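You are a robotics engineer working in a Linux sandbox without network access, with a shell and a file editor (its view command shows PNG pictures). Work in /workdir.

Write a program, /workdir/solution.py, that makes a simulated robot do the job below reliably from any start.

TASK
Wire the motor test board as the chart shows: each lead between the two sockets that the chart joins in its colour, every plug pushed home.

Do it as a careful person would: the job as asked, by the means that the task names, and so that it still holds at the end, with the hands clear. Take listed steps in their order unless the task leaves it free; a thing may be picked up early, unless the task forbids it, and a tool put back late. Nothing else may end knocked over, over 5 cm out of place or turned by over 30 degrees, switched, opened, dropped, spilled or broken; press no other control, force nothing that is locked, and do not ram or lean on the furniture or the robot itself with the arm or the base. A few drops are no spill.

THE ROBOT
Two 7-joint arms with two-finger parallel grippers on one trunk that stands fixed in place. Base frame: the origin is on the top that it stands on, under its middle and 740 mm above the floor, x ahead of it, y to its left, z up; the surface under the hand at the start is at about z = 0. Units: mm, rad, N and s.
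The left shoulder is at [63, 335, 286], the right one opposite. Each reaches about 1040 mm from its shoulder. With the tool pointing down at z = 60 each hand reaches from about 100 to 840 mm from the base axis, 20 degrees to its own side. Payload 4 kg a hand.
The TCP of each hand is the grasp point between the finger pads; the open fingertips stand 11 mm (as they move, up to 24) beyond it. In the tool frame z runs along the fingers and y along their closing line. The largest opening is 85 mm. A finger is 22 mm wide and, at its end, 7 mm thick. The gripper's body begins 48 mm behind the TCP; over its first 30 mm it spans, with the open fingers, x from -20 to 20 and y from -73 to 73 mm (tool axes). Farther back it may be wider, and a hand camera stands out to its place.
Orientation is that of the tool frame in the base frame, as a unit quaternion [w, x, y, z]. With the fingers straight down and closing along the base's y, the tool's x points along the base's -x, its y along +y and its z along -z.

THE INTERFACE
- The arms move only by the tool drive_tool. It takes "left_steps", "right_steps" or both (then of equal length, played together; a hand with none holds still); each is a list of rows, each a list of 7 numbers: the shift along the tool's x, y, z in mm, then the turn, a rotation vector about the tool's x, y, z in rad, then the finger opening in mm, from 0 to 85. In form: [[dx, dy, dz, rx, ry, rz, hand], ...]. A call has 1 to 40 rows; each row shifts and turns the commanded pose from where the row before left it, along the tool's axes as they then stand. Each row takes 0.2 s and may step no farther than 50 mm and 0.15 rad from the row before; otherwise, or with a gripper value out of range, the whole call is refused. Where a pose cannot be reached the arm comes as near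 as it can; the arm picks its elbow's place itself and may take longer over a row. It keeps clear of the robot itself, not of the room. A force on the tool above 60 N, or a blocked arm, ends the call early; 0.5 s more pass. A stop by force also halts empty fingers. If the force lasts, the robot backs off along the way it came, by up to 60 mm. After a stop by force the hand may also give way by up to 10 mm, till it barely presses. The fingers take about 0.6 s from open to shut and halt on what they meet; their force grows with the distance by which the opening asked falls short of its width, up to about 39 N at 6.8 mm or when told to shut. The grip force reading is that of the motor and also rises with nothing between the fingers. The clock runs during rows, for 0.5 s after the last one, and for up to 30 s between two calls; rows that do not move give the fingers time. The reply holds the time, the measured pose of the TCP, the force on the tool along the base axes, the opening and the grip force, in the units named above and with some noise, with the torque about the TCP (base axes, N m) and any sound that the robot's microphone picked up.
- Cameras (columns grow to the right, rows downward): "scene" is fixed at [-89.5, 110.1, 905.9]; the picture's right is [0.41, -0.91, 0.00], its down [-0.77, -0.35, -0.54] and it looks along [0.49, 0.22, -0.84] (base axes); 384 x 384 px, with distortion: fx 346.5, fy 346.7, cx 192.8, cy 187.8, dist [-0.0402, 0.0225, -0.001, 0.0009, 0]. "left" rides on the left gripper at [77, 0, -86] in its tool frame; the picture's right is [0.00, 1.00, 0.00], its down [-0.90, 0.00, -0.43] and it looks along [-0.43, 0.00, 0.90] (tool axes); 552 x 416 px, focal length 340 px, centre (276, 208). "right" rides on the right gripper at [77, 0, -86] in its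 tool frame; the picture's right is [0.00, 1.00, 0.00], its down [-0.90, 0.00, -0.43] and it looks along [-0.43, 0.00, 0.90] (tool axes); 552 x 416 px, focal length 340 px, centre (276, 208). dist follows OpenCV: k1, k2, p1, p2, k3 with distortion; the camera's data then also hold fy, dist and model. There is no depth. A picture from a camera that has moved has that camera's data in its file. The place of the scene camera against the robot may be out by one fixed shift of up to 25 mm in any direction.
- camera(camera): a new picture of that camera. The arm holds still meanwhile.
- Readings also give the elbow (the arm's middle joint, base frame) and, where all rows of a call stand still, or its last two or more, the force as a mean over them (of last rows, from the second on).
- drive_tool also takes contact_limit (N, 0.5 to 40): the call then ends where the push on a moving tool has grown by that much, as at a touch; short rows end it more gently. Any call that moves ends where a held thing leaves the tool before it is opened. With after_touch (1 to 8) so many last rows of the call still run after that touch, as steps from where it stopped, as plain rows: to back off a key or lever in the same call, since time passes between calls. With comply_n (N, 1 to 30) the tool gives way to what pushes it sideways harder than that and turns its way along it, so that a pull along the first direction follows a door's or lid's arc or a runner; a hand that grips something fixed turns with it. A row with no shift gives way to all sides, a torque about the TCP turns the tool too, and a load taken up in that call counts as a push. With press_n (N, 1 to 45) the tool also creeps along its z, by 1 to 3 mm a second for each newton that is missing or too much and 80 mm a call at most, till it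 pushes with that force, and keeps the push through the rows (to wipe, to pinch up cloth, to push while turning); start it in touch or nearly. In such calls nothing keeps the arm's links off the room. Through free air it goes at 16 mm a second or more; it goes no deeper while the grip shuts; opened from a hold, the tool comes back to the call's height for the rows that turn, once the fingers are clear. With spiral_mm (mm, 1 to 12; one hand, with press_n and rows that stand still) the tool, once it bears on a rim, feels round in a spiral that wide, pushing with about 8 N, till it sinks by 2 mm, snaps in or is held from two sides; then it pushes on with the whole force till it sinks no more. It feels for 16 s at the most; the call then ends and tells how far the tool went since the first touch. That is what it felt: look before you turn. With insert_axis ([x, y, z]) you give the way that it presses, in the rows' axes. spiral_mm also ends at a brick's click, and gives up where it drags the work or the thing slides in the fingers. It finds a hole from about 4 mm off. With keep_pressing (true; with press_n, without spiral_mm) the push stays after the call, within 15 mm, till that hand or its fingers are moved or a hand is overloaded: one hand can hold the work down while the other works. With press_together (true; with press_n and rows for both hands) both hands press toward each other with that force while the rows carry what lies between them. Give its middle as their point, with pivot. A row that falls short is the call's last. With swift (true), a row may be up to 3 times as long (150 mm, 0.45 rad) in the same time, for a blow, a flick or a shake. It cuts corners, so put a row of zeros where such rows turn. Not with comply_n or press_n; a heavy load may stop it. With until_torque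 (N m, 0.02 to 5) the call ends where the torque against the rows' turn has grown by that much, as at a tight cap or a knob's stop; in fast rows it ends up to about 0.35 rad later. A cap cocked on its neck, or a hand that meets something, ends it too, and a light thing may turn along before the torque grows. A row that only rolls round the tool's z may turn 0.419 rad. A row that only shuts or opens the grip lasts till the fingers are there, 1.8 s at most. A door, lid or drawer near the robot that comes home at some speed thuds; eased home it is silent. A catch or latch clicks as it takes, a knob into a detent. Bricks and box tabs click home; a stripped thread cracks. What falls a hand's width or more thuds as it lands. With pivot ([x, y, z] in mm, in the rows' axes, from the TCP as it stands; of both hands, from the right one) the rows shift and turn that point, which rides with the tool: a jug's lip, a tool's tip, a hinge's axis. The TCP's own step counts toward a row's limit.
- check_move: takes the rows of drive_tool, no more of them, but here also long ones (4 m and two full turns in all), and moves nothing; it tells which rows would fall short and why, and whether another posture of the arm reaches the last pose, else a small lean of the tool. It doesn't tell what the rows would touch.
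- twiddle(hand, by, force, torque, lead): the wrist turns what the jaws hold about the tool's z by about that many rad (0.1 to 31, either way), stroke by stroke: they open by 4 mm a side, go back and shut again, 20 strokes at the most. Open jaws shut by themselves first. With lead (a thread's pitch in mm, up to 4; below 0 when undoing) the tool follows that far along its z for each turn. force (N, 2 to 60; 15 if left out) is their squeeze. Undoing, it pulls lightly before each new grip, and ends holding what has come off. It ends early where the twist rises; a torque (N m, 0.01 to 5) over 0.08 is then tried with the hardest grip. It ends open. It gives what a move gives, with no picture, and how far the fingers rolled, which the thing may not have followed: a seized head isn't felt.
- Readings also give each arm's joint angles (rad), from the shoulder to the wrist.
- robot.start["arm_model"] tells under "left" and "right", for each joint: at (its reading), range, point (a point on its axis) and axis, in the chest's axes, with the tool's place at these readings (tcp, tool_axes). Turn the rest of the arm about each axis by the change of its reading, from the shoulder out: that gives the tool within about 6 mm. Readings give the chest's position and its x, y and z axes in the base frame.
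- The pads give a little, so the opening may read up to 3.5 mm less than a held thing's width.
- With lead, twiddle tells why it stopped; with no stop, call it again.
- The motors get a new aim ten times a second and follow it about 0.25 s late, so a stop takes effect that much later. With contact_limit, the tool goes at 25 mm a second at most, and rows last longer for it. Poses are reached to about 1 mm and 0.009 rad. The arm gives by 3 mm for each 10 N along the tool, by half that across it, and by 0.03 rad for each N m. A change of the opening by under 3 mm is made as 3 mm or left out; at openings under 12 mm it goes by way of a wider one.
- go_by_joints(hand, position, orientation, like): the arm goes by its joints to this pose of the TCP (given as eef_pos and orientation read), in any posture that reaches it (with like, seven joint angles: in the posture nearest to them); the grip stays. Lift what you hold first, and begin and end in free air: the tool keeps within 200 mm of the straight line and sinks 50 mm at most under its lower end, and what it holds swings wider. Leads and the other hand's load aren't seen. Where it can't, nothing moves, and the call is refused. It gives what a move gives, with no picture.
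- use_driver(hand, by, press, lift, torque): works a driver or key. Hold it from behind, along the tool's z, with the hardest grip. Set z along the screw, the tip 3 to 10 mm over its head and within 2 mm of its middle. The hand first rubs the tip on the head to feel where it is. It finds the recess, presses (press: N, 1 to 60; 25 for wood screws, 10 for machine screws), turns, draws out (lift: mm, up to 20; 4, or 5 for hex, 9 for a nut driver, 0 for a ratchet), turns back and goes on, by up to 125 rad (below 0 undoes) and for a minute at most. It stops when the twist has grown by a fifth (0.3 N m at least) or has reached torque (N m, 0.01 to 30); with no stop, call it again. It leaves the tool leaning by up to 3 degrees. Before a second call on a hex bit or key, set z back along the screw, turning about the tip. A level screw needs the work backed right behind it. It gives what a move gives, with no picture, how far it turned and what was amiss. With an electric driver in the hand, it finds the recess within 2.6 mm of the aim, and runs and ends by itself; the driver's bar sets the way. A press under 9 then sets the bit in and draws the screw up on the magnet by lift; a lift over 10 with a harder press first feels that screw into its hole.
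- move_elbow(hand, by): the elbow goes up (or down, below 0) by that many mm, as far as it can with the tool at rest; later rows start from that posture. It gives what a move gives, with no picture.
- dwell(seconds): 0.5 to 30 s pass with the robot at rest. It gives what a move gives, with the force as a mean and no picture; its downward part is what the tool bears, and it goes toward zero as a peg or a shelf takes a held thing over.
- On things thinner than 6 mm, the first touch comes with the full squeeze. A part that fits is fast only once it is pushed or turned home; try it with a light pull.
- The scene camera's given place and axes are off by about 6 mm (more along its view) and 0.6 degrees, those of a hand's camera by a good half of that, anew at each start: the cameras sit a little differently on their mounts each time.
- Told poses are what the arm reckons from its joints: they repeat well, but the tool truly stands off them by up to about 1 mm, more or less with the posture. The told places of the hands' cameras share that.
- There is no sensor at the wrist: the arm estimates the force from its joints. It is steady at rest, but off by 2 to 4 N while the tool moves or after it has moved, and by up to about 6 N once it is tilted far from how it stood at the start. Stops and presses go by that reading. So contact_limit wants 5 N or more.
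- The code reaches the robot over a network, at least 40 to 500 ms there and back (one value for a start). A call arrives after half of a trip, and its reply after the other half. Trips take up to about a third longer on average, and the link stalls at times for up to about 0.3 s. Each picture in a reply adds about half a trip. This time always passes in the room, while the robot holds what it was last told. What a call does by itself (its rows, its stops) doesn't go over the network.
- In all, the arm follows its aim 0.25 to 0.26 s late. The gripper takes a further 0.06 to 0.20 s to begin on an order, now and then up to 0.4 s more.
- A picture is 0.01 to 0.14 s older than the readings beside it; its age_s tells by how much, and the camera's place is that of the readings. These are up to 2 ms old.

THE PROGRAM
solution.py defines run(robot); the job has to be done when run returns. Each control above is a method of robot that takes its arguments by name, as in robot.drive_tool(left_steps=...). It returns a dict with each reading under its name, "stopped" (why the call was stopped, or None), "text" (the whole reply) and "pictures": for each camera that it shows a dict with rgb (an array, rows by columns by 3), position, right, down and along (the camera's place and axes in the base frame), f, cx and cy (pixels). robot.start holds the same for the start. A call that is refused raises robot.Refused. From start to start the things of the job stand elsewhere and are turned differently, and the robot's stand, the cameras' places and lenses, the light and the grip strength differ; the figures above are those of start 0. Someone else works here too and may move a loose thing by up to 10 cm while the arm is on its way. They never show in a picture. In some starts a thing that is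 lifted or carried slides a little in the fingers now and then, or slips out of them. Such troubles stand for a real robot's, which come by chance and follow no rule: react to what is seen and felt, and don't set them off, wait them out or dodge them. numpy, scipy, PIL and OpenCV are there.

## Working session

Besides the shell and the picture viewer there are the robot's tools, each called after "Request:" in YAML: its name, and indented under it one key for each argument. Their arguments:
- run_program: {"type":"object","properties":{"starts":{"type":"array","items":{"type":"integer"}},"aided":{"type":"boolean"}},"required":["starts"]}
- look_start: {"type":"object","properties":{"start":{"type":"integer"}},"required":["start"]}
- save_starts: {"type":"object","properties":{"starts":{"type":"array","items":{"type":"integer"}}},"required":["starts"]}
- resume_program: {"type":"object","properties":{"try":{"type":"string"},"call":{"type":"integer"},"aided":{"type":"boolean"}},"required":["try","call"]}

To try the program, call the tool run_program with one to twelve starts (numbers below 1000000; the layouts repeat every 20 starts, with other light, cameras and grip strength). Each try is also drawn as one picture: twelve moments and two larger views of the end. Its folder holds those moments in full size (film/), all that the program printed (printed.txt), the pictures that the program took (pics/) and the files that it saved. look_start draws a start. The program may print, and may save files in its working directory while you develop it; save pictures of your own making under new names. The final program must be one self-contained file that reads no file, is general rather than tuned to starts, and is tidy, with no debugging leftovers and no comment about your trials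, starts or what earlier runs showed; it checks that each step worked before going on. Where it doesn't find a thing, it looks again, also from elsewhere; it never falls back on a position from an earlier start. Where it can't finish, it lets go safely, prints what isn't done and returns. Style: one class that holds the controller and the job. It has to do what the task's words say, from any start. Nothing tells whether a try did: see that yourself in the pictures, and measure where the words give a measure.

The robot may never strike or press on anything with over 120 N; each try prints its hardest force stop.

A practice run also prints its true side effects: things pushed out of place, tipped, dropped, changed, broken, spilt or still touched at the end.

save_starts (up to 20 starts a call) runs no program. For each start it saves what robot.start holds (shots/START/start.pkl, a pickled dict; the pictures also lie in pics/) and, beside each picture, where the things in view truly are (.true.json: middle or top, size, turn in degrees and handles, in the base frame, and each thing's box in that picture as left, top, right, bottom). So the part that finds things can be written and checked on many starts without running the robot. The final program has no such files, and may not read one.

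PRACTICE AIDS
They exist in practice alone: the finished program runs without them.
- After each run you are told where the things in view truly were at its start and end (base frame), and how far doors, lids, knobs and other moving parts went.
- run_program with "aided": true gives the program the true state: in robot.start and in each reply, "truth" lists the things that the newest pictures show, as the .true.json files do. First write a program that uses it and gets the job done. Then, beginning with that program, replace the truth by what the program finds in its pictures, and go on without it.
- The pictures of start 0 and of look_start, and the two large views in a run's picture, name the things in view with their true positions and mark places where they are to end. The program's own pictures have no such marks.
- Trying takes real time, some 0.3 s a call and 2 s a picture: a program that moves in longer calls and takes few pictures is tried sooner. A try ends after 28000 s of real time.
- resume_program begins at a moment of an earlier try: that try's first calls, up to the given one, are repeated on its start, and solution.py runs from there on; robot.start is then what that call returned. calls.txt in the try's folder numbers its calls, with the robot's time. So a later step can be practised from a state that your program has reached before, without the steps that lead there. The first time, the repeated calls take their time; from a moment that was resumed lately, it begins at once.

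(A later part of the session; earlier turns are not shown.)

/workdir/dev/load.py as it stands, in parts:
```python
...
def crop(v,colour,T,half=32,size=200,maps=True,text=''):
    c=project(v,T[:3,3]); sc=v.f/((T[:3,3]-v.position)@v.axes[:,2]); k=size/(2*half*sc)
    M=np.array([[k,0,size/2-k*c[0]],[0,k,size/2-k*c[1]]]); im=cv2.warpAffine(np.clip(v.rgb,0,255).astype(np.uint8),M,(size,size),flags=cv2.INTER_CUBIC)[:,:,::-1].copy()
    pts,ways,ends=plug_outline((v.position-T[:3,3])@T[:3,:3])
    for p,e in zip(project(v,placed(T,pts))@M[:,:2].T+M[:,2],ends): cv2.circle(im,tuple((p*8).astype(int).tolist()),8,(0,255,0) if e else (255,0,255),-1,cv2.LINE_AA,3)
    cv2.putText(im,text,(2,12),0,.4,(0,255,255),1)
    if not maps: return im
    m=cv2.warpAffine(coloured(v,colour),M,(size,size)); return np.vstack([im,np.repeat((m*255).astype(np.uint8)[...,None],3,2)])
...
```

Request:
run_program:
  starts: [100,101,102,103,104,105,106,107,108,109,110,111]

```text
start 100: the program ran to its end; ended at 1248 s after 647 calls; force stops 0; side effects: none; picture: runs/038_start100/film.png
truly, at the start (base frame, mm): blue lead middle [548.0, 418.0, 3.0]; blue plug middle [474.0, 512.0, 6.0], turned 39.0 degrees; blue plug middle [624.0, 327.0, 6.0], turned 41.0 degrees; brown lead middle [714.0, 374.0, 3.0]; brown plug middle [610.0, 433.0, 6.0], turned 61.0 degrees; brown plug middle [818.0, 316.0, 6.0], turned 61.0 degrees; white lead middle [358.0, 128.0, 3.0]; white plug middle [268.0, 205.0, 6.0], turned 50.0 degrees; white plug middle [449.0, 51.0, 6.0], turned 50.0 degrees; yellow lead middle [618.0, 318.0, 3.0]; yellow plug middle [563.0, 423.0, 6.0], turned 29.0 degrees; yellow plug middle [677.0, 215.0, 6.0], turned 30.0 degrees; red lead middle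 [369.0, 11.0, 3.0]; red plug middle [301.0, 109.0, 6.0], turned 35.0 degrees; red plug middle [438.0, -86.0, 6.0], turned 35.0 degrees; green lead middle [641.0, 504.0, 3.0]
truly, at the end (base frame, mm): blue lead middle [508.0, 309.0, 90.0]; blue plug middle [500.0, 356.0, 41.0], turned 159.0 degrees; blue plug middle [546.0, 303.0, 41.0], turned 140.0 degrees; brown lead middle [435.0, 374.0, 109.0]; brown plug middle [424.0, 357.0, 41.0], turned -160.0 degrees; brown plug middle [461.0, 395.0, 41.0], turned 169.0 degrees; white lead middle [472.0, 255.0, 95.0]; white plug middle [518.0, 274.0, 41.0], turned -50.0 degrees; white plug middle [413.0, 268.0, 42.0], turned 26.0 degrees; yellow lead middle [460.0, 249.0, 76.0]; yellow plug middle [438.0, 293.0, 41.0], turned 180.0 degrees; yellow plug middle [490.0, 246.0, 41.0], turned 161.0 degrees; red lead middle [483.0, 258.0, 91.0]; red plug middle [461.0, 218.0, 41.0], turned 101.0 degrees; red plug middle [463.0, 318.0, 41.0], turned 161.0 degrees; green lead middle [390.0, 202.0, 107.0]
Trouble: the white plug does not go into socket 1

start 101: the program ran to its end; ended at 1148 s after 596 calls; force stops 0; side effects: none; picture: runs/038_start101/film.png
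truly, at the start (base frame, mm): blue lead middle [515.0, 275.0, 3.0]; blue plug middle [437.0, 366.0, 6.0], turned 41.0 degrees; blue plug middle [594.0, 186.0, 6.0], turned 41.0 degrees; brown lead middle [512.0, 397.0, 5.0]; brown plug middle [412.0, 460.0, 6.0], turned 55.0 degrees; brown plug middle [611.0, 330.0, 6.0], turned 51.0 degrees; white lead middle [220.0, 85.0, 3.0]; white plug middle [298.0, -5.0, 6.0], turned 41.0 degrees; yellow lead middle [494.0, 431.0, 3.0]; yellow plug middle [458.0, 544.0, 6.0], turned 23.0 degrees; yellow plug middle [526.0, 317.0, 6.0], turned 18.0 degrees; red lead middle [272.0, -1.0, 3.0]; red plug middle [365.0, -75.0, 6.0], turned 51.0 degrees; green lead middle [655.0, 365.0, 3.0]; green plug middle [595.0, 467.0, 6.0], turned 31.0 degrees; green plug middle [716.0, 262.0, 6.0], turned 31.0 degrees
truly, at the end (base frame, mm): blue lead middle [451.0, 265.0, 108.0]; blue plug middle [476.0, 232.0, 41.0], turned -149.0 degrees; blue plug middle [429.0, 285.0, 41.0], turned 170.0 degrees; brown lead middle [370.0, 303.0, 110.0]; brown plug middle [353.0, 286.0, 41.0], turned -160.0 degrees; brown plug middle [390.0, 324.0, 41.0], turned 172.0 degrees; white lead middle [400.0, 184.0, 96.0]; white plug middle [342.0, 198.0, 41.0], turned -169.0 degrees; white plug middle [447.0, 204.0, 41.0], turned 128.0 degrees; yellow lead middle [387.0, 183.0, 71.0]; yellow plug middle [367.0, 223.0, 41.0], turned -169.0 degrees; yellow plug middle [419.0, 175.0, 41.0], turned 158.0 degrees; red lead middle [409.0, 190.0, 95.0]; red plug middle [390.0, 147.0, 41.0], turned 92.0 degrees; red plug middle [392.0, 248.0, 41.0], turned 151.0 degrees; green lead middle [323.0, 139.0, 103.0]

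start 102: the program ran to its end; ended at 1423 s after 600 calls; force stops 0; side effects: none; picture: runs/038_start102/film.png
truly, at the start (base frame, mm): blue lead middle [450.0, 289.0, 3.0]; blue plug middle [363.0, 371.0, 6.0], turned 47.0 degrees; blue plug middle [537.0, 209.0, 6.0], turned 47.0 degrees; brown lead middle [455.0, 382.0, 3.0]; brown plug middle [351.0, 440.0, 6.0], turned 61.0 degrees; brown plug middle [559.0, 325.0, 6.0], turned 61.0 degrees; white lead middle [175.0, 99.0, 3.0]; white plug middle [129.0, 208.0, 6.0], turned 18.0 degrees; white plug middle [235.0, -3.0, 6.0], turned 32.0 degrees; yellow lead middle [557.0, 240.0, 3.0]; yellow plug middle [464.0, 314.0, 6.0], turned 52.0 degrees; yellow plug middle [651.0, 168.0, 6.0], turned 52.0 degrees; red lead middle [159.0, 38.0, 3.0]; red plug middle [78.0, 125.0, 6.0], turned 41.0 degrees; red plug middle [244.0, -46.0, 6.0], turned 46.0 degrees; green lead middle [577.0, 352.0, 3.0]
truly, at the end (base frame, mm): blue lead middle [418.0, 231.0, 107.0]; blue plug middle [440.0, 196.0, 41.0], turned -158.0 degrees; blue plug middle [394.0, 250.0, 41.0], turned 169.0 degrees; brown lead middle [335.0, 268.0, 110.0]; brown plug middle [317.0, 251.0, 41.0], turned 120.0 degrees; brown plug middle [355.0, 288.0, 41.0], turned 122.0 degrees; white lead middle [364.0, 147.0, 95.0]; white plug middle [411.0, 168.0, 41.0], turned -42.0 degrees; white plug middle [307.0, 163.0, 41.0], turned 14.0 degrees; yellow lead middle [358.0, 144.0, 65.0]; yellow plug middle [383.0, 140.0, 41.0], turned -21.0 degrees; yellow plug middle [332.0, 187.0, 41.0], turned 71.0 degrees; red lead middle [337.0, 166.0, 82.0]; red plug middle [356.0, 212.0, 41.0], turned -50.0 degrees; red plug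 middle [355.0, 112.0, 41.0], turned -79.0 degrees; green lead middle [281.0, 95.0, 107.0]

start 103: the program ran to its end; ended at 1340 s after 615 calls; force stops 0; side effects: none; picture: runs/038_start103/film.png
truly, at the start (base frame, mm): blue lead middle [364.0, 127.0, 3.0]; blue plug middle [245.0, 132.0, 6.0], turned 88.0 degrees; blue plug middle [483.0, 123.0, 6.0], turned 88.0 degrees; brown lead middle [328.0, 202.0, 3.0]; brown plug middle [209.0, 203.0, 6.0], turned 90.0 degrees; brown plug middle [447.0, 203.0, 6.0], turned 90.0 degrees; white lead middle [374.0, -197.0, 3.0]; white plug middle [265.0, -244.0, 6.0], turned 113.0 degrees; white plug middle [482.0, -148.0, 6.0], turned 117.0 degrees; yellow lead middle [400.0, 184.0, 3.0]; yellow plug middle [281.0, 173.0, 6.0], turned 96.0 degrees; yellow plug middle [518.0, 197.0, 6.0], turned 96.0 degrees; red lead middle [250.0, -228.0, 7.0]; red plug middle [133.0, -221.0, 6.0], turned 95.0 degrees; red plug middle [360.0, -270.0, 7.0], turned 59.0 degrees; green lead middle [406.0, 260.0, 3.0]
truly, at the end (base frame, mm): blue lead middle [273.0, 32.0, 92.0]; blue plug middle [322.0, 50.0, 41.0], turned -59.0 degrees; blue plug middle [252.0, 55.0, 41.0], turned 140.0 degrees; brown lead middle [191.0, 16.0, 105.0]; brown plug middle [197.0, 55.0, 41.0], turned 0.0 degrees; brown plug middle [197.0, 2.0, 41.0], turned 136.0 degrees; white lead middle [280.0, -31.0, 104.0]; white plug middle [252.0, -68.0, 41.0], turned -147.0 degrees; white plug middle [322.0, 10.0, 41.0], turned 147.0 degrees; yellow lead middle [268.0, -34.0, 96.0]; yellow plug middle [322.0, -30.0, 41.0], turned 28.0 degrees; yellow plug middle [252.0, -33.0, 41.0], turned 139.0 degrees; red lead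 middle [277.0, -44.0, 100.0]; red plug middle [252.0, 2.0, 41.0], turned -30.0 degrees; red plug middle [322.0, -70.0, 41.0], turned -127.0 degrees; green lead middle [282.0, -132.0, 107.0]

start 104: the program ran to its end; ended at 1224 s after 608 calls; force stops 0; side effects: none; picture: runs/038_start104/film.png
truly, at the start (base frame, mm): blue lead middle [333.0, 61.0, 3.0]; blue plug middle [215.0, 75.0, 6.0], turned 88.0 degrees; blue plug middle [451.0, 47.0, 6.0], turned 86.0 degrees; brown lead middle [422.0, 59.0, 5.0]; brown plug middle [305.0, 39.0, 6.0], turned 102.0 degrees; brown plug middle [541.0, 66.0, 6.0], turned 89.0 degrees; white lead middle [271.0, -318.0, 3.0]; white plug middle [154.0, -337.0, 6.0], turned 99.0 degrees; white plug middle [389.0, -299.0, 6.0], turned 99.0 degrees; yellow lead middle [267.0, 96.0, 3.0]; yellow plug middle [148.0, 98.0, 6.0], turned 89.0 degrees; yellow plug middle [386.0, 95.0, 6.0], turned 89.0 degrees; red lead middle [416.0, -350.0, 4.0]; red plug middle [307.0, -397.0, 8.0], turned 114.0 degrees; red plug middle [525.0, -304.0, 6.0], turned 113.0 degrees; green lead middle [248.0, 147.0, 3.0]
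truly, at the end (base frame, mm): blue lead middle [325.0, -21.0, 86.0]; blue plug middle [372.0, 0.0, 41.0], turned 2.0 degrees; blue plug middle [302.0, 5.0, 41.0], turned 142.0 degrees; brown lead middle [251.0, -37.0, 103.0]; brown plug middle [247.0, -48.0, 41.0], turned -23.0 degrees; brown plug middle [247.0, 6.0, 41.0], turned -179.0 degrees; white lead middle [341.0, -86.0, 103.0]; white plug middle [372.0, -40.0, 41.0], turned -15.0 degrees; white plug middle [302.0, -118.0, 41.0], turned 19.0 degrees; yellow lead middle [317.0, -97.0, 79.0]; yellow plug middle [302.0, -83.0, 41.0], turned -30.0 degrees; yellow plug middle [372.0, -80.0, 41.0], turned -152.0 degrees; red lead middle [341.0, -88.0, 103.0]; red plug middle [372.0, -120.0, 41.0], turned 93.0 degrees; red plug middle [302.0, -48.0, 41.0], turned -176.0 degrees; green lead middle [328.0, -186.0, 106.0]

start 105: the program ran to its end; ended at 1413 s after 587 calls; force stops 0; side effects: none; picture: runs/038_start105/film.png
truly, at the start (base frame, mm): blue lead middle [261.0, 157.0, 3.0]; blue plug middle [146.0, 129.0, 6.0], turned 109.0 degrees; blue plug middle [379.0, 174.0, 6.0], turned 97.0 degrees; brown lead middle [344.0, 264.0, 3.0]; brown plug middle [225.0, 260.0, 6.0], turned 92.0 degrees; brown plug middle [463.0, 269.0, 6.0], turned 92.0 degrees; white lead middle [298.0, -181.0, 3.0]; white plug middle [180.0, -170.0, 6.0], turned 84.0 degrees; white plug middle [417.0, -182.0, 6.0], turned 92.0 degrees; yellow lead middle [304.0, 209.0, 3.0]; yellow plug middle [185.0, 202.0, 6.0], turned 94.0 degrees; yellow plug middle [423.0, 218.0, 6.0], turned 94.0 degrees; red lead middle [421.0, -197.0, 3.0]; red plug middle [302.0, -194.0, 6.0], turned 89.0 degrees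; red plug middle [540.0, -200.0, 6.0], turned 89.0 degrees; green lead middle [434.0, 292.0, 3.0]
truly, at the end (base frame, mm): blue lead middle [338.0, 75.0, 83.0]; blue plug middle [302.0, 105.0, 41.0], turned -39.0 degrees; blue plug middle [372.0, 100.0, 41.0], turned -123.0 degrees; brown lead middle [219.0, 71.0, 76.0]; brown plug middle [247.0, 52.0, 41.0], turned -2.0 degrees; brown plug middle [247.0, 105.0, 41.0], turned 109.0 degrees; white lead middle [332.0, 21.0, 104.0]; white plug middle [372.0, 60.0, 41.0], turned -12.0 degrees; white plug middle [302.0, -18.0, 41.0], turned 21.0 degrees; yellow lead middle [328.0, 7.0, 90.0]; yellow plug middle [372.0, 20.0, 41.0], turned 17.0 degrees; yellow plug middle [302.0, 17.0, 41.0], turned 149.0 degrees; red lead middle [334.0, 10.0, 104.0]; red plug middle [372.0, -20.0, 41.0], turned 81.0 degrees; red plug middle [302.0, 52.0, 41.0], turned 149.0 degrees; green lead middle [350.0, -64.0, 89.0]

start 106: the program ran to its end; ended at 1202 s after 594 calls; force stops 0; side effects: none; picture: runs/038_start106/film.png
truly, at the start (base frame, mm): blue lead middle [293.0, 125.0, 3.0]; blue plug middle [174.0, 136.0, 6.0], turned 85.0 degrees; blue plug middle [411.0, 114.0, 6.0], turned 85.0 degrees; brown lead middle [398.0, 228.0, 3.0]; brown plug middle [287.0, 273.0, 6.0], turned 68.0 degrees; brown plug middle [508.0, 184.0, 6.0], turned 68.0 degrees; white lead middle [271.0, -229.0, 3.0]; white plug middle [152.0, -222.0, 6.0], turned 87.0 degrees; white plug middle [390.0, -234.0, 6.0], turned 87.0 degrees; yellow lead middle [236.0, 186.0, 3.0]; yellow plug middle [353.0, 165.0, 6.0], turned 79.0 degrees; red lead middle [373.0, -276.0, 3.0]; red plug middle [254.0, -274.0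, 6.0], turned 89.0 degrees; red plug middle [492.0, -277.0, 6.0], turned 89.0 degrees; green lead middle [271.0, 287.0, 3.0]; green plug middle [153.0, 292.0, 6.0], turned 88.0 degrees
truly, at the end (base frame, mm): blue lead middle [276.0, 39.0, 100.0]; blue plug middle [322.0, 50.0, 41.0], turned -57.0 degrees; blue plug middle [252.0, 55.0, 41.0], turned 140.0 degrees; brown lead middle [187.0, 19.0, 104.0]; brown plug middle [197.0, 2.0, 41.0], turned -41.0 degrees; brown plug middle [197.0, 56.0, 41.0], turned 172.0 degrees; white lead middle [284.0, -31.0, 105.0]; white plug middle [252.0, -68.0, 41.0], turned -137.0 degrees; white plug middle [322.0, 10.0, 41.0], turned 159.0 degrees; yellow lead middle [267.0, -48.0, 82.0]; yellow plug middle [252.0, -33.0, 41.0], turned -40.0 degrees; yellow plug middle [322.0, -30.0, 41.0], turned -162.0 degrees; red lead middle [272.0, -44.0, 92.0]; red plug middle [252.0, 2.0, 41.0], turned -41.0 degrees; red plug middle [322.0, -70.0, 41.0], turned -89.0 degrees; green lead middle [294.0, -119.0, 102.0]

start 107: the program ran to its end; ended at 1330 s after 622 calls; force stops 0; side effects: none; picture: runs/038_start107/film.png
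truly, at the start (base frame, mm): blue lead middle [241.0, 151.0, 3.0]; blue plug middle [126.0, 122.0, 6.0], turned 106.0 degrees; blue plug middle [358.0, 174.0, 6.0], turned 100.0 degrees; brown lead middle [451.0, 239.0, 3.0]; brown plug middle [333.0, 254.0, 6.0], turned 83.0 degrees; brown plug middle [569.0, 224.0, 6.0], turned 83.0 degrees; white lead middle [458.0, -171.0, 3.0]; white plug middle [344.0, -138.0, 6.0], turned 82.0 degrees; white plug middle [569.0, -212.0, 6.0], turned 73.0 degrees; yellow lead middle [300.0, 243.0, 3.0]; yellow plug middle [182.0, 263.0, 6.0], turned 81.0 degrees; yellow plug middle [418.0, 226.0, 6.0], turned 81.0 degrees; red lead middle [427.0, -163.0, 5.0]; red plug middle [321.0, -216.0, 6.0], turned 116.0 degrees; red plug middle [533.0, -109.0, 6.0], turned 116.0 degrees; green lead middle [439.0, 321.0, 3.0]
truly, at the end (base frame, mm): blue lead middle [335.0, 77.0, 90.0]; blue plug middle [302.0, 105.0, 41.0], turned -40.0 degrees; blue plug middle [372.0, 100.0, 41.0], turned -131.0 degrees; brown lead middle [258.0, 95.0, 101.0]; brown plug middle [247.0, 52.0, 41.0], turned 161.0 degrees; brown plug middle [247.0, 105.0, 41.0], turned 8.0 degrees; white lead middle [342.0, 18.0, 105.0]; white plug middle [302.0, -18.0, 41.0], turned -161.0 degrees; white plug middle [372.0, 60.0, 41.0], turned 168.0 degrees; yellow lead middle [333.0, -19.0, 77.0]; yellow plug middle [372.0, 20.0, 41.0], turned 30.0 degrees; yellow plug middle [302.0, 17.0, 41.0], turned 150.0 degrees; red lead middle [343.0, 17.0, 104.0]; red plug middle [372.0, -20.0, 41.0], turned 120.0 degrees; red plug middle [302.0, 52.0, 41.0], turned -168.0 degrees; green lead middle [347.0, -67.0, 98.0]

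start 108: the program ran to its end; ended at 1145 s after 603 calls; force stops 0; side effects: none; picture: runs/038_start108/film.png
truly, at the start (base frame, mm): blue lead middle [538.0, 415.0, 3.0]; blue plug middle [470.0, 513.0, 6.0], turned 35.0 degrees; blue plug middle [607.0, 318.0, 6.0], turned 35.0 degrees; brown lead middle [690.0, 397.0, 3.0]; brown plug middle [604.0, 479.0, 6.0], turned 47.0 degrees; brown plug middle [777.0, 316.0, 6.0], turned 47.0 degrees; white lead middle [261.0, 185.0, 3.0]; white plug middle [354.0, 112.0, 6.0], turned 52.0 degrees; yellow lead middle [670.0, 329.0, 3.0]; yellow plug middle [582.0, 408.0, 6.0], turned 48.0 degrees; yellow plug middle [760.0, 250.0, 6.0], turned 48.0 degrees; red lead middle [225.0, 131.0, 3.0]; red plug middle [317.0, 55.0, 6.0], turned 50.0 degrees; green lead middle [707.0, 453.0, 3.0]; green plug middle [622.0, 536.0, 6.0], turned 46.0 degrees; green plug middle [794.0, 371.0, 6.0], turned 46.0 degrees
truly, at the end (base frame, mm): blue lead middle [508.0, 309.0, 92.0]; blue plug middle [546.0, 303.0, 41.0], turned -31.0 degrees; blue plug middle [500.0, 356.0, 41.0], turned -21.0 degrees; brown lead middle [436.0, 377.0, 109.0]; brown plug middle [461.0, 394.0, 41.0], turned -9.0 degrees; brown plug middle [424.0, 357.0, 41.0], turned 19.0 degrees; white lead middle [465.0, 266.0, 104.0]; white plug middle [518.0, 274.0, 41.0], turned -61.0 degrees; white plug middle [413.0, 269.0, 41.0], turned 1.0 degrees; yellow lead middle [450.0, 251.0, 80.0]; yellow plug middle [489.0, 246.0, 41.0], turned -21.0 degrees; yellow plug middle [438.0, 293.0, 41.0], turned 1.0 degrees; red lead middle [475.0, 261.0, 100.0]; red plug middle [463.0, 318.0, 41.0], turned -30.0 degrees; red plug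 middle [461.0, 217.0, 41.0], turned -90.0 degrees; green lead middle [389.0, 204.0, 107.0]

start 109: the program ran to its end; ended at 1270 s after 611 calls; force stops 0; side effects: none; picture: runs/038_start109/film.png
truly, at the start (base frame, mm): blue lead middle [568.0, 360.0, 3.0]; blue plug middle [494.0, 453.0, 6.0], turned 39.0 degrees; blue plug middle [643.0, 267.0, 6.0], turned 39.0 degrees; brown lead middle [615.0, 441.0, 3.0]; brown plug middle [532.0, 526.0, 6.0], turned 44.0 degrees; brown plug middle [698.0, 356.0, 6.0], turned 44.0 degrees; white lead middle [254.0, 188.0, 3.0]; white plug middle [150.0, 246.0, 6.0], turned 61.0 degrees; white plug middle [359.0, 131.0, 6.0], turned 61.0 degrees; yellow lead middle [590.0, 394.0, 3.0]; yellow plug middle [510.0, 482.0, 6.0], turned 43.0 degrees; yellow plug middle [672.0, 308.0, 6.0], turned 43.0 degrees; red lead middle [356.0, 64.0, 3.0]; red plug middle [275.0, 151.0, 6.0], turned 43.0 degrees; red plug middle [438.0, -22.0, 6.0], turned 43.0 degrees; green lead middle [763.0, 378.0, 3.0]
truly, at the end (base frame, mm): blue lead middle [508.0, 311.0, 95.0]; blue plug middle [546.0, 303.0, 41.0], turned -31.0 degrees; blue plug middle [500.0, 356.0, 41.0], turned -21.0 degrees; brown lead middle [449.0, 377.0, 109.0]; brown plug middle [424.0, 357.0, 41.0], turned 121.0 degrees; brown plug middle [461.0, 395.0, 41.0], turned 150.0 degrees; white lead middle [470.0, 262.0, 101.0]; white plug middle [413.0, 269.0, 41.0], turned -171.0 degrees; white plug middle [518.0, 274.0, 41.0], turned 129.0 degrees; yellow lead middle [457.0, 250.0, 79.0]; yellow plug middle [438.0, 293.0, 41.0], turned 179.0 degrees; yellow plug middle [489.0, 246.0, 41.0], turned 160.0 degrees; red lead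 middle [470.0, 263.0, 102.0]; red plug middle [462.0, 318.0, 41.0], turned -41.0 degrees; red plug middle [461.0, 218.0, 41.0], turned -79.0 degrees; green lead middle [390.0, 203.0, 108.0]

start 110: the program ran to its end; ended at 1298 s after 625 calls; force stops 0; side effects: none; picture: runs/038_start110/film.png
truly, at the start (base frame, mm): blue lead middle [393.0, 142.0, 3.0]; blue plug middle [283.0, 98.0, 6.0], turned 112.0 degrees; blue plug middle [503.0, 188.0, 6.0], turned 112.0 degrees; brown lead middle [208.0, 189.0, 3.0]; brown plug middle [89.0, 194.0, 6.0], turned 88.0 degrees; brown plug middle [327.0, 184.0, 6.0], turned 88.0 degrees; white lead middle [367.0, -226.0, 3.0]; white plug middle [249.0, -212.0, 6.0], turned 88.0 degrees; white plug middle [485.0, -237.0, 6.0], turned 90.0 degrees; yellow lead middle [289.0, 147.0, 3.0]; yellow plug middle [172.0, 125.0, 6.0], turned 101.0 degrees; yellow plug middle [406.0, 171.0, 6.0], turned 101.0 degrees; red lead middle [344.0, -231.0, 5.0]; red plug middle [232.0, -269.0, 6.0], turned 107.0 degrees; red plug middle [455.0, -187.0, 6.0], turned 112.0 degrees; green lead middle [328.0, 259.0, 3.0]
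truly, at the end (base frame, mm): blue lead middle [278.0, 51.0, 107.0]; blue plug middle [322.0, 50.0, 41.0], turned -88.0 degrees; blue plug middle [252.0, 55.0, 41.0], turned 139.0 degrees; brown lead middle [183.0, 20.0, 103.0]; brown plug middle [197.0, 2.0, 41.0], turned -45.0 degrees; brown plug middle [197.0, 55.0, 41.0], turned -180.0 degrees; white lead middle [281.0, -27.0, 104.0]; white plug middle [322.0, 10.0, 41.0], turned -21.0 degrees; white plug middle [252.0, -68.0, 41.0], turned 38.0 degrees; yellow lead middle [268.0, -47.0, 82.0]; yellow plug middle [322.0, -30.0, 41.0], turned 27.0 degrees; yellow plug middle [252.0, -33.0, 41.0], turned 139.0 degrees; red lead middle [271.0, -46.0, 88.0]; red plug middle [252.0, 2.0, 41.0], turned -42.0 degrees; red plug middle [322.0, -70.0, 41.0], turned -89.0 degrees; green lead middle [288.0, -124.0, 106.0]

start 111: the program ran to its end; ended at 1180 s after 589 calls; force stops 0; side effects: none; picture: runs/038_start111/film.png
truly, at the start (base frame, mm): blue lead middle [309.0, 69.0, 3.0]; blue plug middle [190.0, 65.0, 6.0], turned 92.0 degrees; blue plug middle [428.0, 74.0, 6.0], turned 92.0 degrees; brown lead middle [289.0, 196.0, 3.0]; brown plug middle [176.0, 159.0, 6.0], turned 108.0 degrees; brown plug middle [402.0, 234.0, 6.0], turned 108.0 degrees; white lead middle [422.0, -261.0, 3.0]; white plug middle [303.0, -251.0, 6.0], turned 86.0 degrees; white plug middle [540.0, -270.0, 6.0], turned 86.0 degrees; yellow lead middle [390.0, 136.0, 3.0]; yellow plug middle [271.0, 135.0, 6.0], turned 91.0 degrees; yellow plug middle [509.0, 139.0, 6.0], turned 91.0 degrees; red lead middle [290.0, -326.0, 3.0]; red plug middle [172.0, -338.0, 6.0], turned 96.0 degrees; red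 plug middle [408.0, -313.0, 6.0], turned 96.0 degrees; green lead middle [383.0, 217.0, 3.0]
truly, at the end (base frame, mm): blue lead middle [326.0, -21.0, 84.0]; blue plug middle [302.0, 5.0, 41.0], turned -40.0 degrees; blue plug middle [372.0, 0.0, 41.0], turned 180.0 degrees; brown lead middle [229.0, -24.0, 102.0]; brown plug middle [247.0, -48.0, 41.0], turned 161.0 degrees; white lead middle [331.0, -78.0, 104.0]; white plug middle [302.0, -118.0, 41.0], turned -162.0 degrees; white plug middle [372.0, -40.0, 41.0], turned 166.0 degrees; yellow lead middle [341.0, -97.0, 83.0]; yellow plug middle [372.0, -80.0, 41.0], turned 28.0 degrees; yellow plug middle [302.0, -83.0, 41.0], turned 149.0 degrees; red lead middle [329.0, -90.0, 102.0]; red plug middle [372.0, -120.0, 41.0], turned 92.0 degrees; red plug middle [302.0, -48.0, 41.0], turned -180.0 degrees; green lead middle [331.0, -182.0, 107.0]; green plug middle [372.0, -200.0, 41.0], turned -149.0 degrees
```

```bash
cd /workdir; md5sum solution.py; ls runs | tail -15; ls runs/038_start100; ls runs/038_start100/pics | tail -8; ls runs/038_start100/film; tail -20 runs/038_start100/printed.txt
```

```text
9b85067dc3f356340b860f6f12798d90  solution.py
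035_start89
036_start80
037_start80
038_start100
038_start101
038_start102
038_start103
038_start104
038_start105
038_start106
038_start107
038_start108
038_start109
038_start110
038_start111
calls.txt
film
film.png
pics
printed.txt
solution.py
695_left.json
695_left.png
699_right.json
699_right.png
702_left.json
702_left.png
704_left.json
704_left.png
00_0s.png
01_40s.png
02_86s.png
03_140s.png
04_203s.png
05_289s.png
06_410s.png
07_565s.png
08_739s.png
09_915s.png
10_1071s.png
11_1248s.png
Trouble: the white plug does not go into socket 1
```

```bash
cd /workdir; cat > /tmp/sheet.py <<'E'
import sys,glob,os
from PIL import Image, ImageDraw
runs=sys.argv[1:]
for r in runs:
    print(r, Image.open(r+'/film.png').size, Image.open(sorted(glob.glob(r+'/film/*'))[-1]).size, [os.path.basename(p) for p in sorted(glob.glob(r+'/pics/*.png'), key=lambda p:int(os.path.basename(p).split('_')[0]))[-5:]])
E
python3 /tmp/sheet.py runs/038_start1*; tail -15 runs/038_start100/calls.txt
```

```text
runs/038_start100 (1280, 1000) (640, 400) ['689_left.png', '695_left.png', '699_right.png', '702_left.png', '704_left.png']
runs/038_start101 (1280, 1000) (640, 400) ['635_left.png', '641_left.png', '646_right.png', '648_right.png', '651_left.png']
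runs/038_start102 (1280, 1000) (640, 400) ['640_left.png', '648_left.png', '652_right.png', '654_right.png', '657_left.png']
runs/038_start103 (1280, 1000) (640, 400) ['652_right.png', '658_right.png', '666_left.png', '668_left.png', '670_left.png']
runs/038_start104 (1280, 1000) (640, 400) ['648_right.png', '654_right.png', '658_right.png', '661_right.png', '663_right.png']
runs/038_start105 (1280, 1000) (640, 400) ['626_right.png', '632_right.png', '639_left.png', '641_left.png', '643_left.png']
runs/038_start106 (1280, 1000) (640, 400) ['629_right.png', '637_right.png', '643_left.png', '645_left.png', '647_left.png']
runs/038_start107 (1280, 1000) (640, 400) ['664_left.png', '670_left.png', '675_left.png', '677_left.png', '679_left.png']
runs/038_start108 (1280, 1000) (640, 400) ['642_left.png', '648_left.png', '653_right.png', '656_left.png', '658_left.png']
runs/038_start109 (1280, 1000) (640, 400) ['650_right.png', '656_right.png', '661_right.png', '664_left.png', '666_left.png']
runs/038_start110 (1280, 1000) (640, 400) ['660_right.png', '667_right.png', '674_left.png', '676_left.png', '678_left.png']
runs/038_start111 (1280, 1000) (640, 400) ['624_right.png', '631_right.png', '636_right.png', '639_right.png', '641_right.png']
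633 1205.7 s drive_tool
634 1207.4 s drive_tool
635 1209.2 s drive_tool
636 1210.6 s drive_tool
637 1210.7 s camera
638 1217.6 s drive_tool
639 1222.1 s drive_tool
640 1227.7 s drive_tool
641 1227.7 s camera
642 1233.3 s drive_tool
643 1237.6 s drive_tool
644 1237.7 s camera
645 1241.1 s drive_tool
646 1241.2 s camera
647 1248.0 s drive_tool
```

View /workdir/runs/038_start100/film.png

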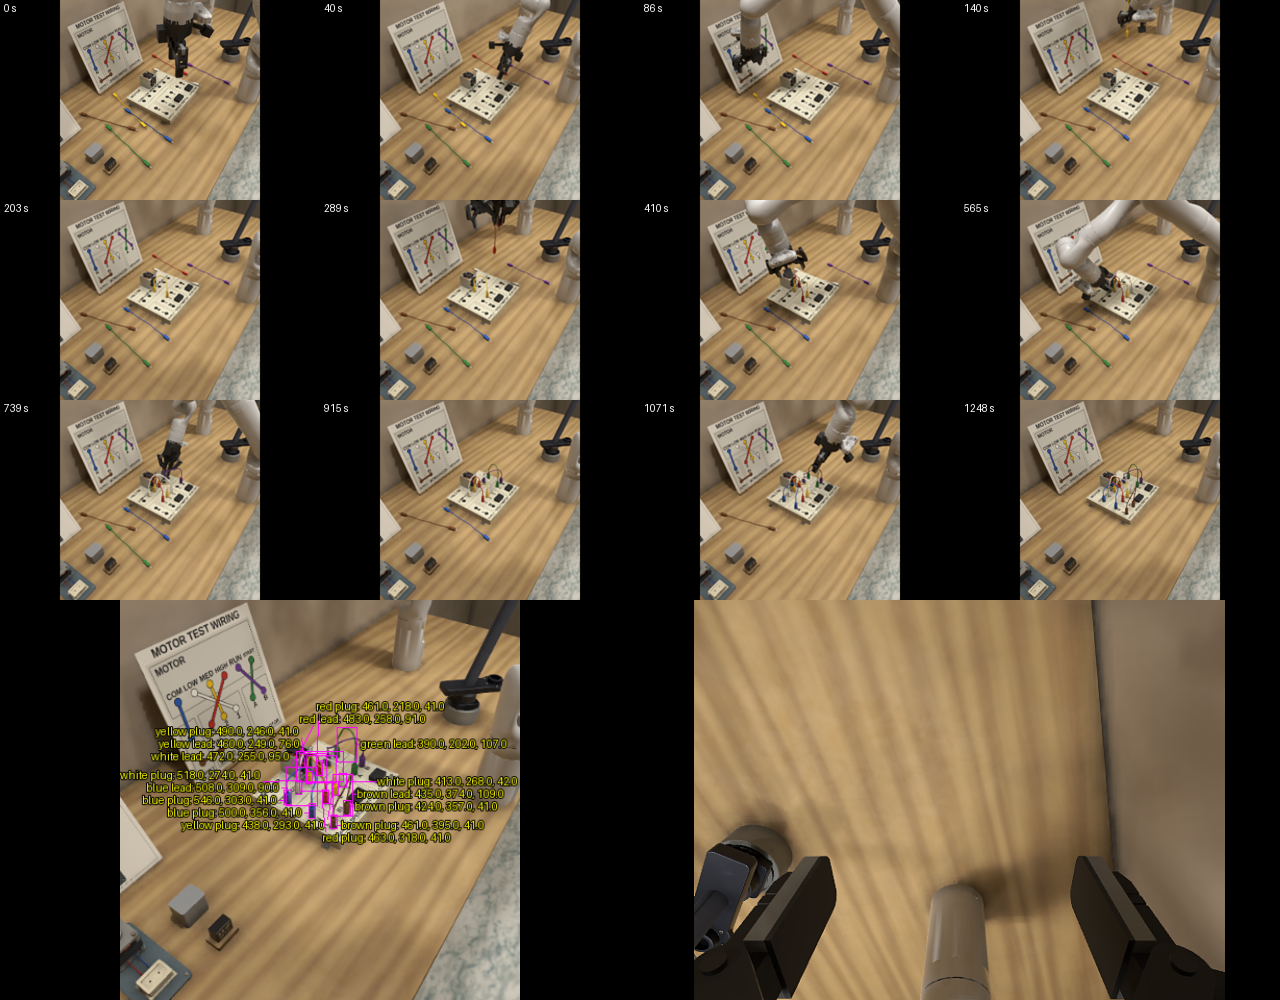

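```bash
cd /workdir; mkdir -p view; cat > /tmp/sheet.py <<'E'
import sys,glob,os
from PIL import Image, ImageDraw
out=sys.argv[1]; runs=sys.argv[2:]
S=Image.new('RGB',(552*3,416*len(runs)))
for i,r in enumerate(runs):
    ps=sorted(glob.glob(r+'/pics/*.png'), key=lambda p:int(os.path.basename(p).split('_')[0]))[-3:]
    for j,p in enumerate(ps):
        im=Image.open(p).convert('RGB'); ImageDraw.Draw(im).text((4,4),r[-8:]+' '+os.path.basename(p),fill=(255,255,0)); S.paste(im,(552*j,416*i))
S.save(out)
E
python3 /tmp/sheet.py view/a.png runs/038_start100 runs/038_start101 runs/038_start102
```

```text
(no output)
```

View /workdir/view/a.png

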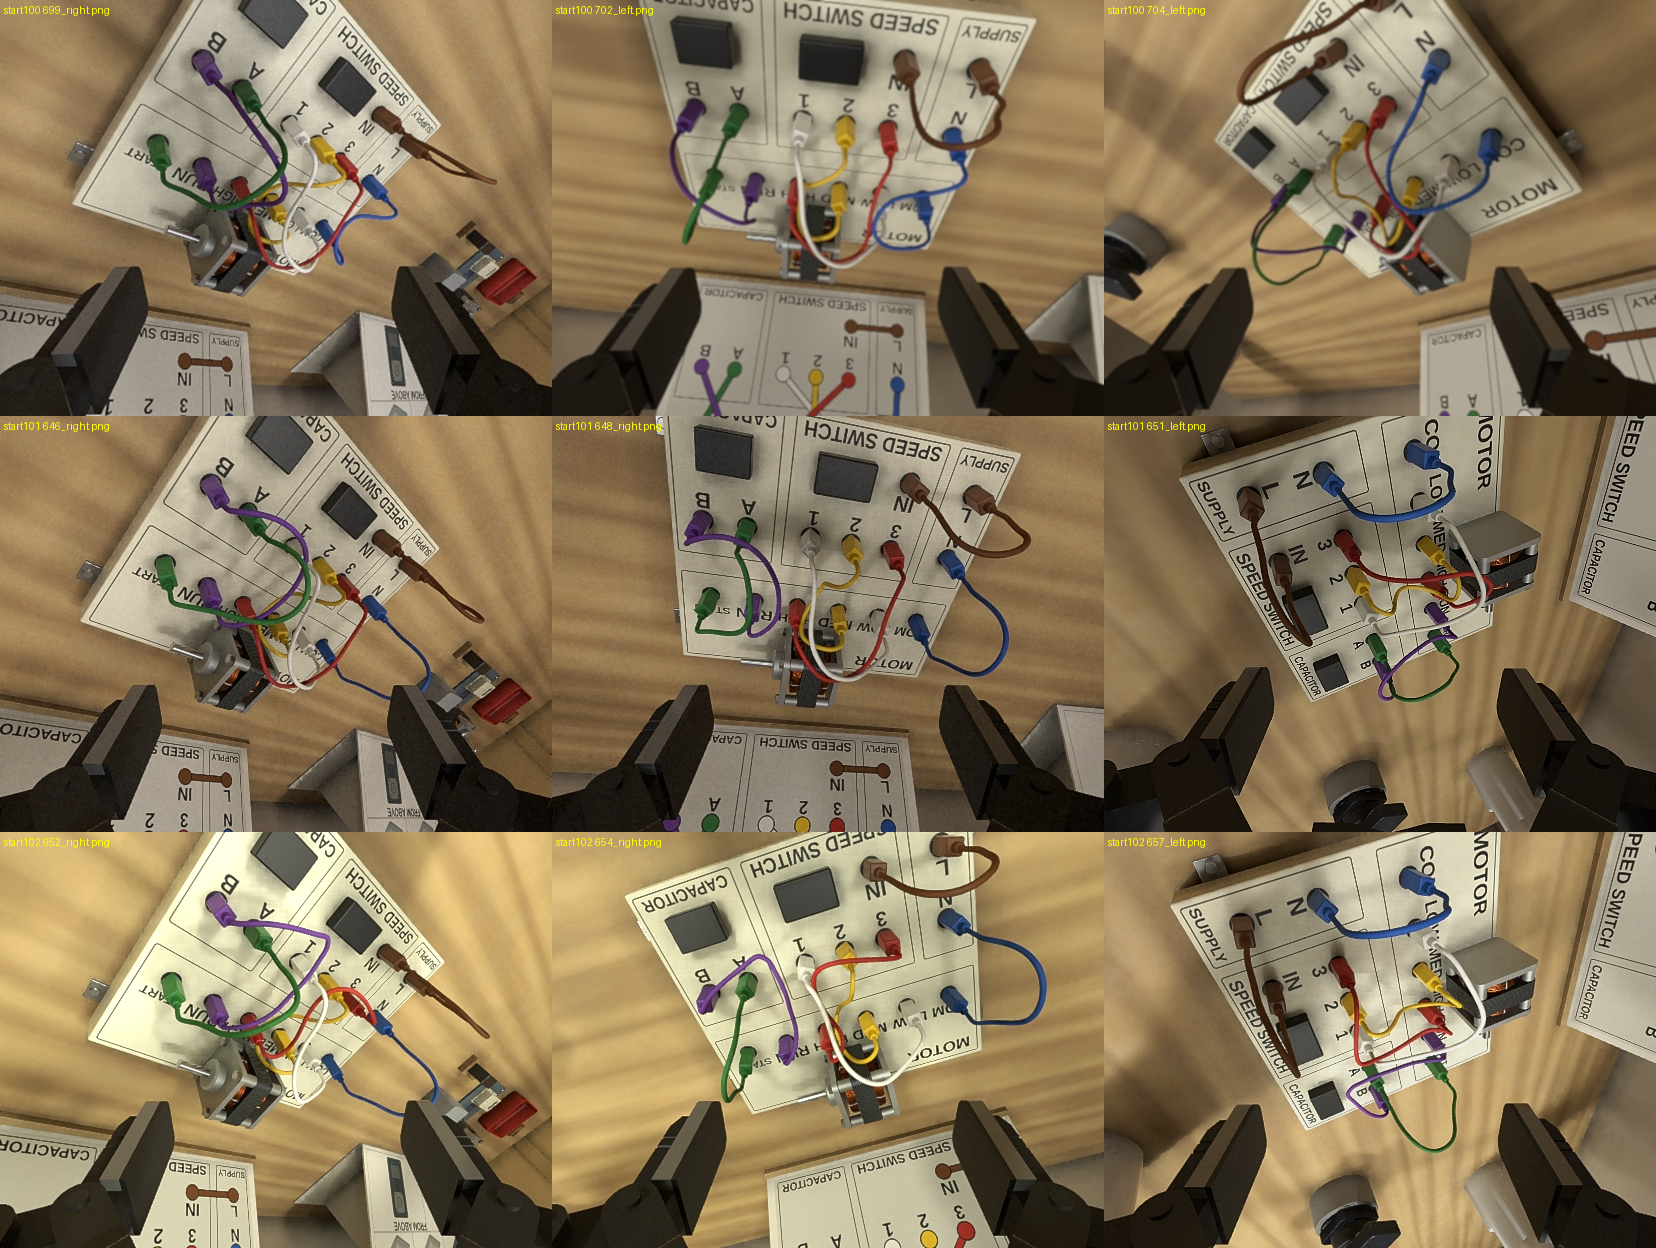

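```bash
cd /workdir; cat > /tmp/sheet2.py <<'E'
import sys,glob,os
from PIL import Image, ImageDraw
out=sys.argv[1]; k=int(sys.argv[2]); runs=sys.argv[3:]
n=len(runs); S=Image.new('RGB',(552*3,330*((n+2)//3)))
for i,r in enumerate(runs):
    p=sorted(glob.glob(r+'/pics/*.png'), key=lambda p:int(os.path.basename(p).split('_')[0]))[k]
    im=Image.open(p).convert('RGB').crop((0,0,552,330)); ImageDraw.Draw(im).text((4,4),r[-8:]+' '+os.path.basename(p),fill=(255,255,0)); S.paste(im,(552*(i%3),330*(i//3)))
S.save(out)
E
python3 /tmp/sheet2.py view/b.png -3 runs/038_start10[3-9] runs/038_start11[01]; python3 /tmp/sheet2.py view/c.png -2 runs/038_start10[3-9] runs/038_start11[01]; cat runs/038_start100/pics/704_left.json; ls dev
```

```text
{"position": [533.2, 436.1, 278.6], "right": [0.9517, -0.0023, -0.307], "down": [0.2017, -0.7495, 0.6305], "along": [-0.2316, -0.662, -0.7128], "f": 339.5, "cx": 276.0, "cy": 208.0, "age_s": 0.085}ba0.py
brief.py
build.sh
cal.py
e1.py
e2.py
e3.py
e4.py
e5.py
e6.py
e7.py
e8.py
e9.py
ed.py
exp.sh
extra_geom.py
f.sh
geo.py
hook.py
inject.py
kin.py
lib0.py
load.py
mo.py
ortho.py
plan.sh
show.py
src
src_v1
src_v3
src_v4
src_v5
sum.py
t2.py
t_board.py
t_box.py
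t_cab.py
t_cal2.py
t_cam.py
t_cam2.py
t_chart.py
t_cl.py
t_cls.py
t_col.py
t_dim.py
t_dim2.py
t_dir.py
t_dry.py
t_elb.py
t_fit.py
t_fit2.py
t_g.py
t_hang.py
t_hang2.py
t_hold.py
t_hook.py
t_ins.py
t_ins2.py
t_ins3.py
t_ins4.py
t_ins5.py
t_lie.py
t_lie2.py
t_lie3.py
t_lie4.py
t_loose.py
t_mem.py
t_nh.py
t_nh2.py
t_nh3.py
t_order.py
t_ortho.py
t_pk.py
t_plan.py
t_press.py
t_press2.py
t_reach.py
t_recal.py
t_ret.py
t_seat.py
t_stray.py
t_sup.py
t_tmp.py
t_v.py
t_wh.py
t_wh2.py
t_why.py
t_x.py
t_z.py
trace.py
x_elb.py
x_peck.py
x_pull.py
x_ret.py
```

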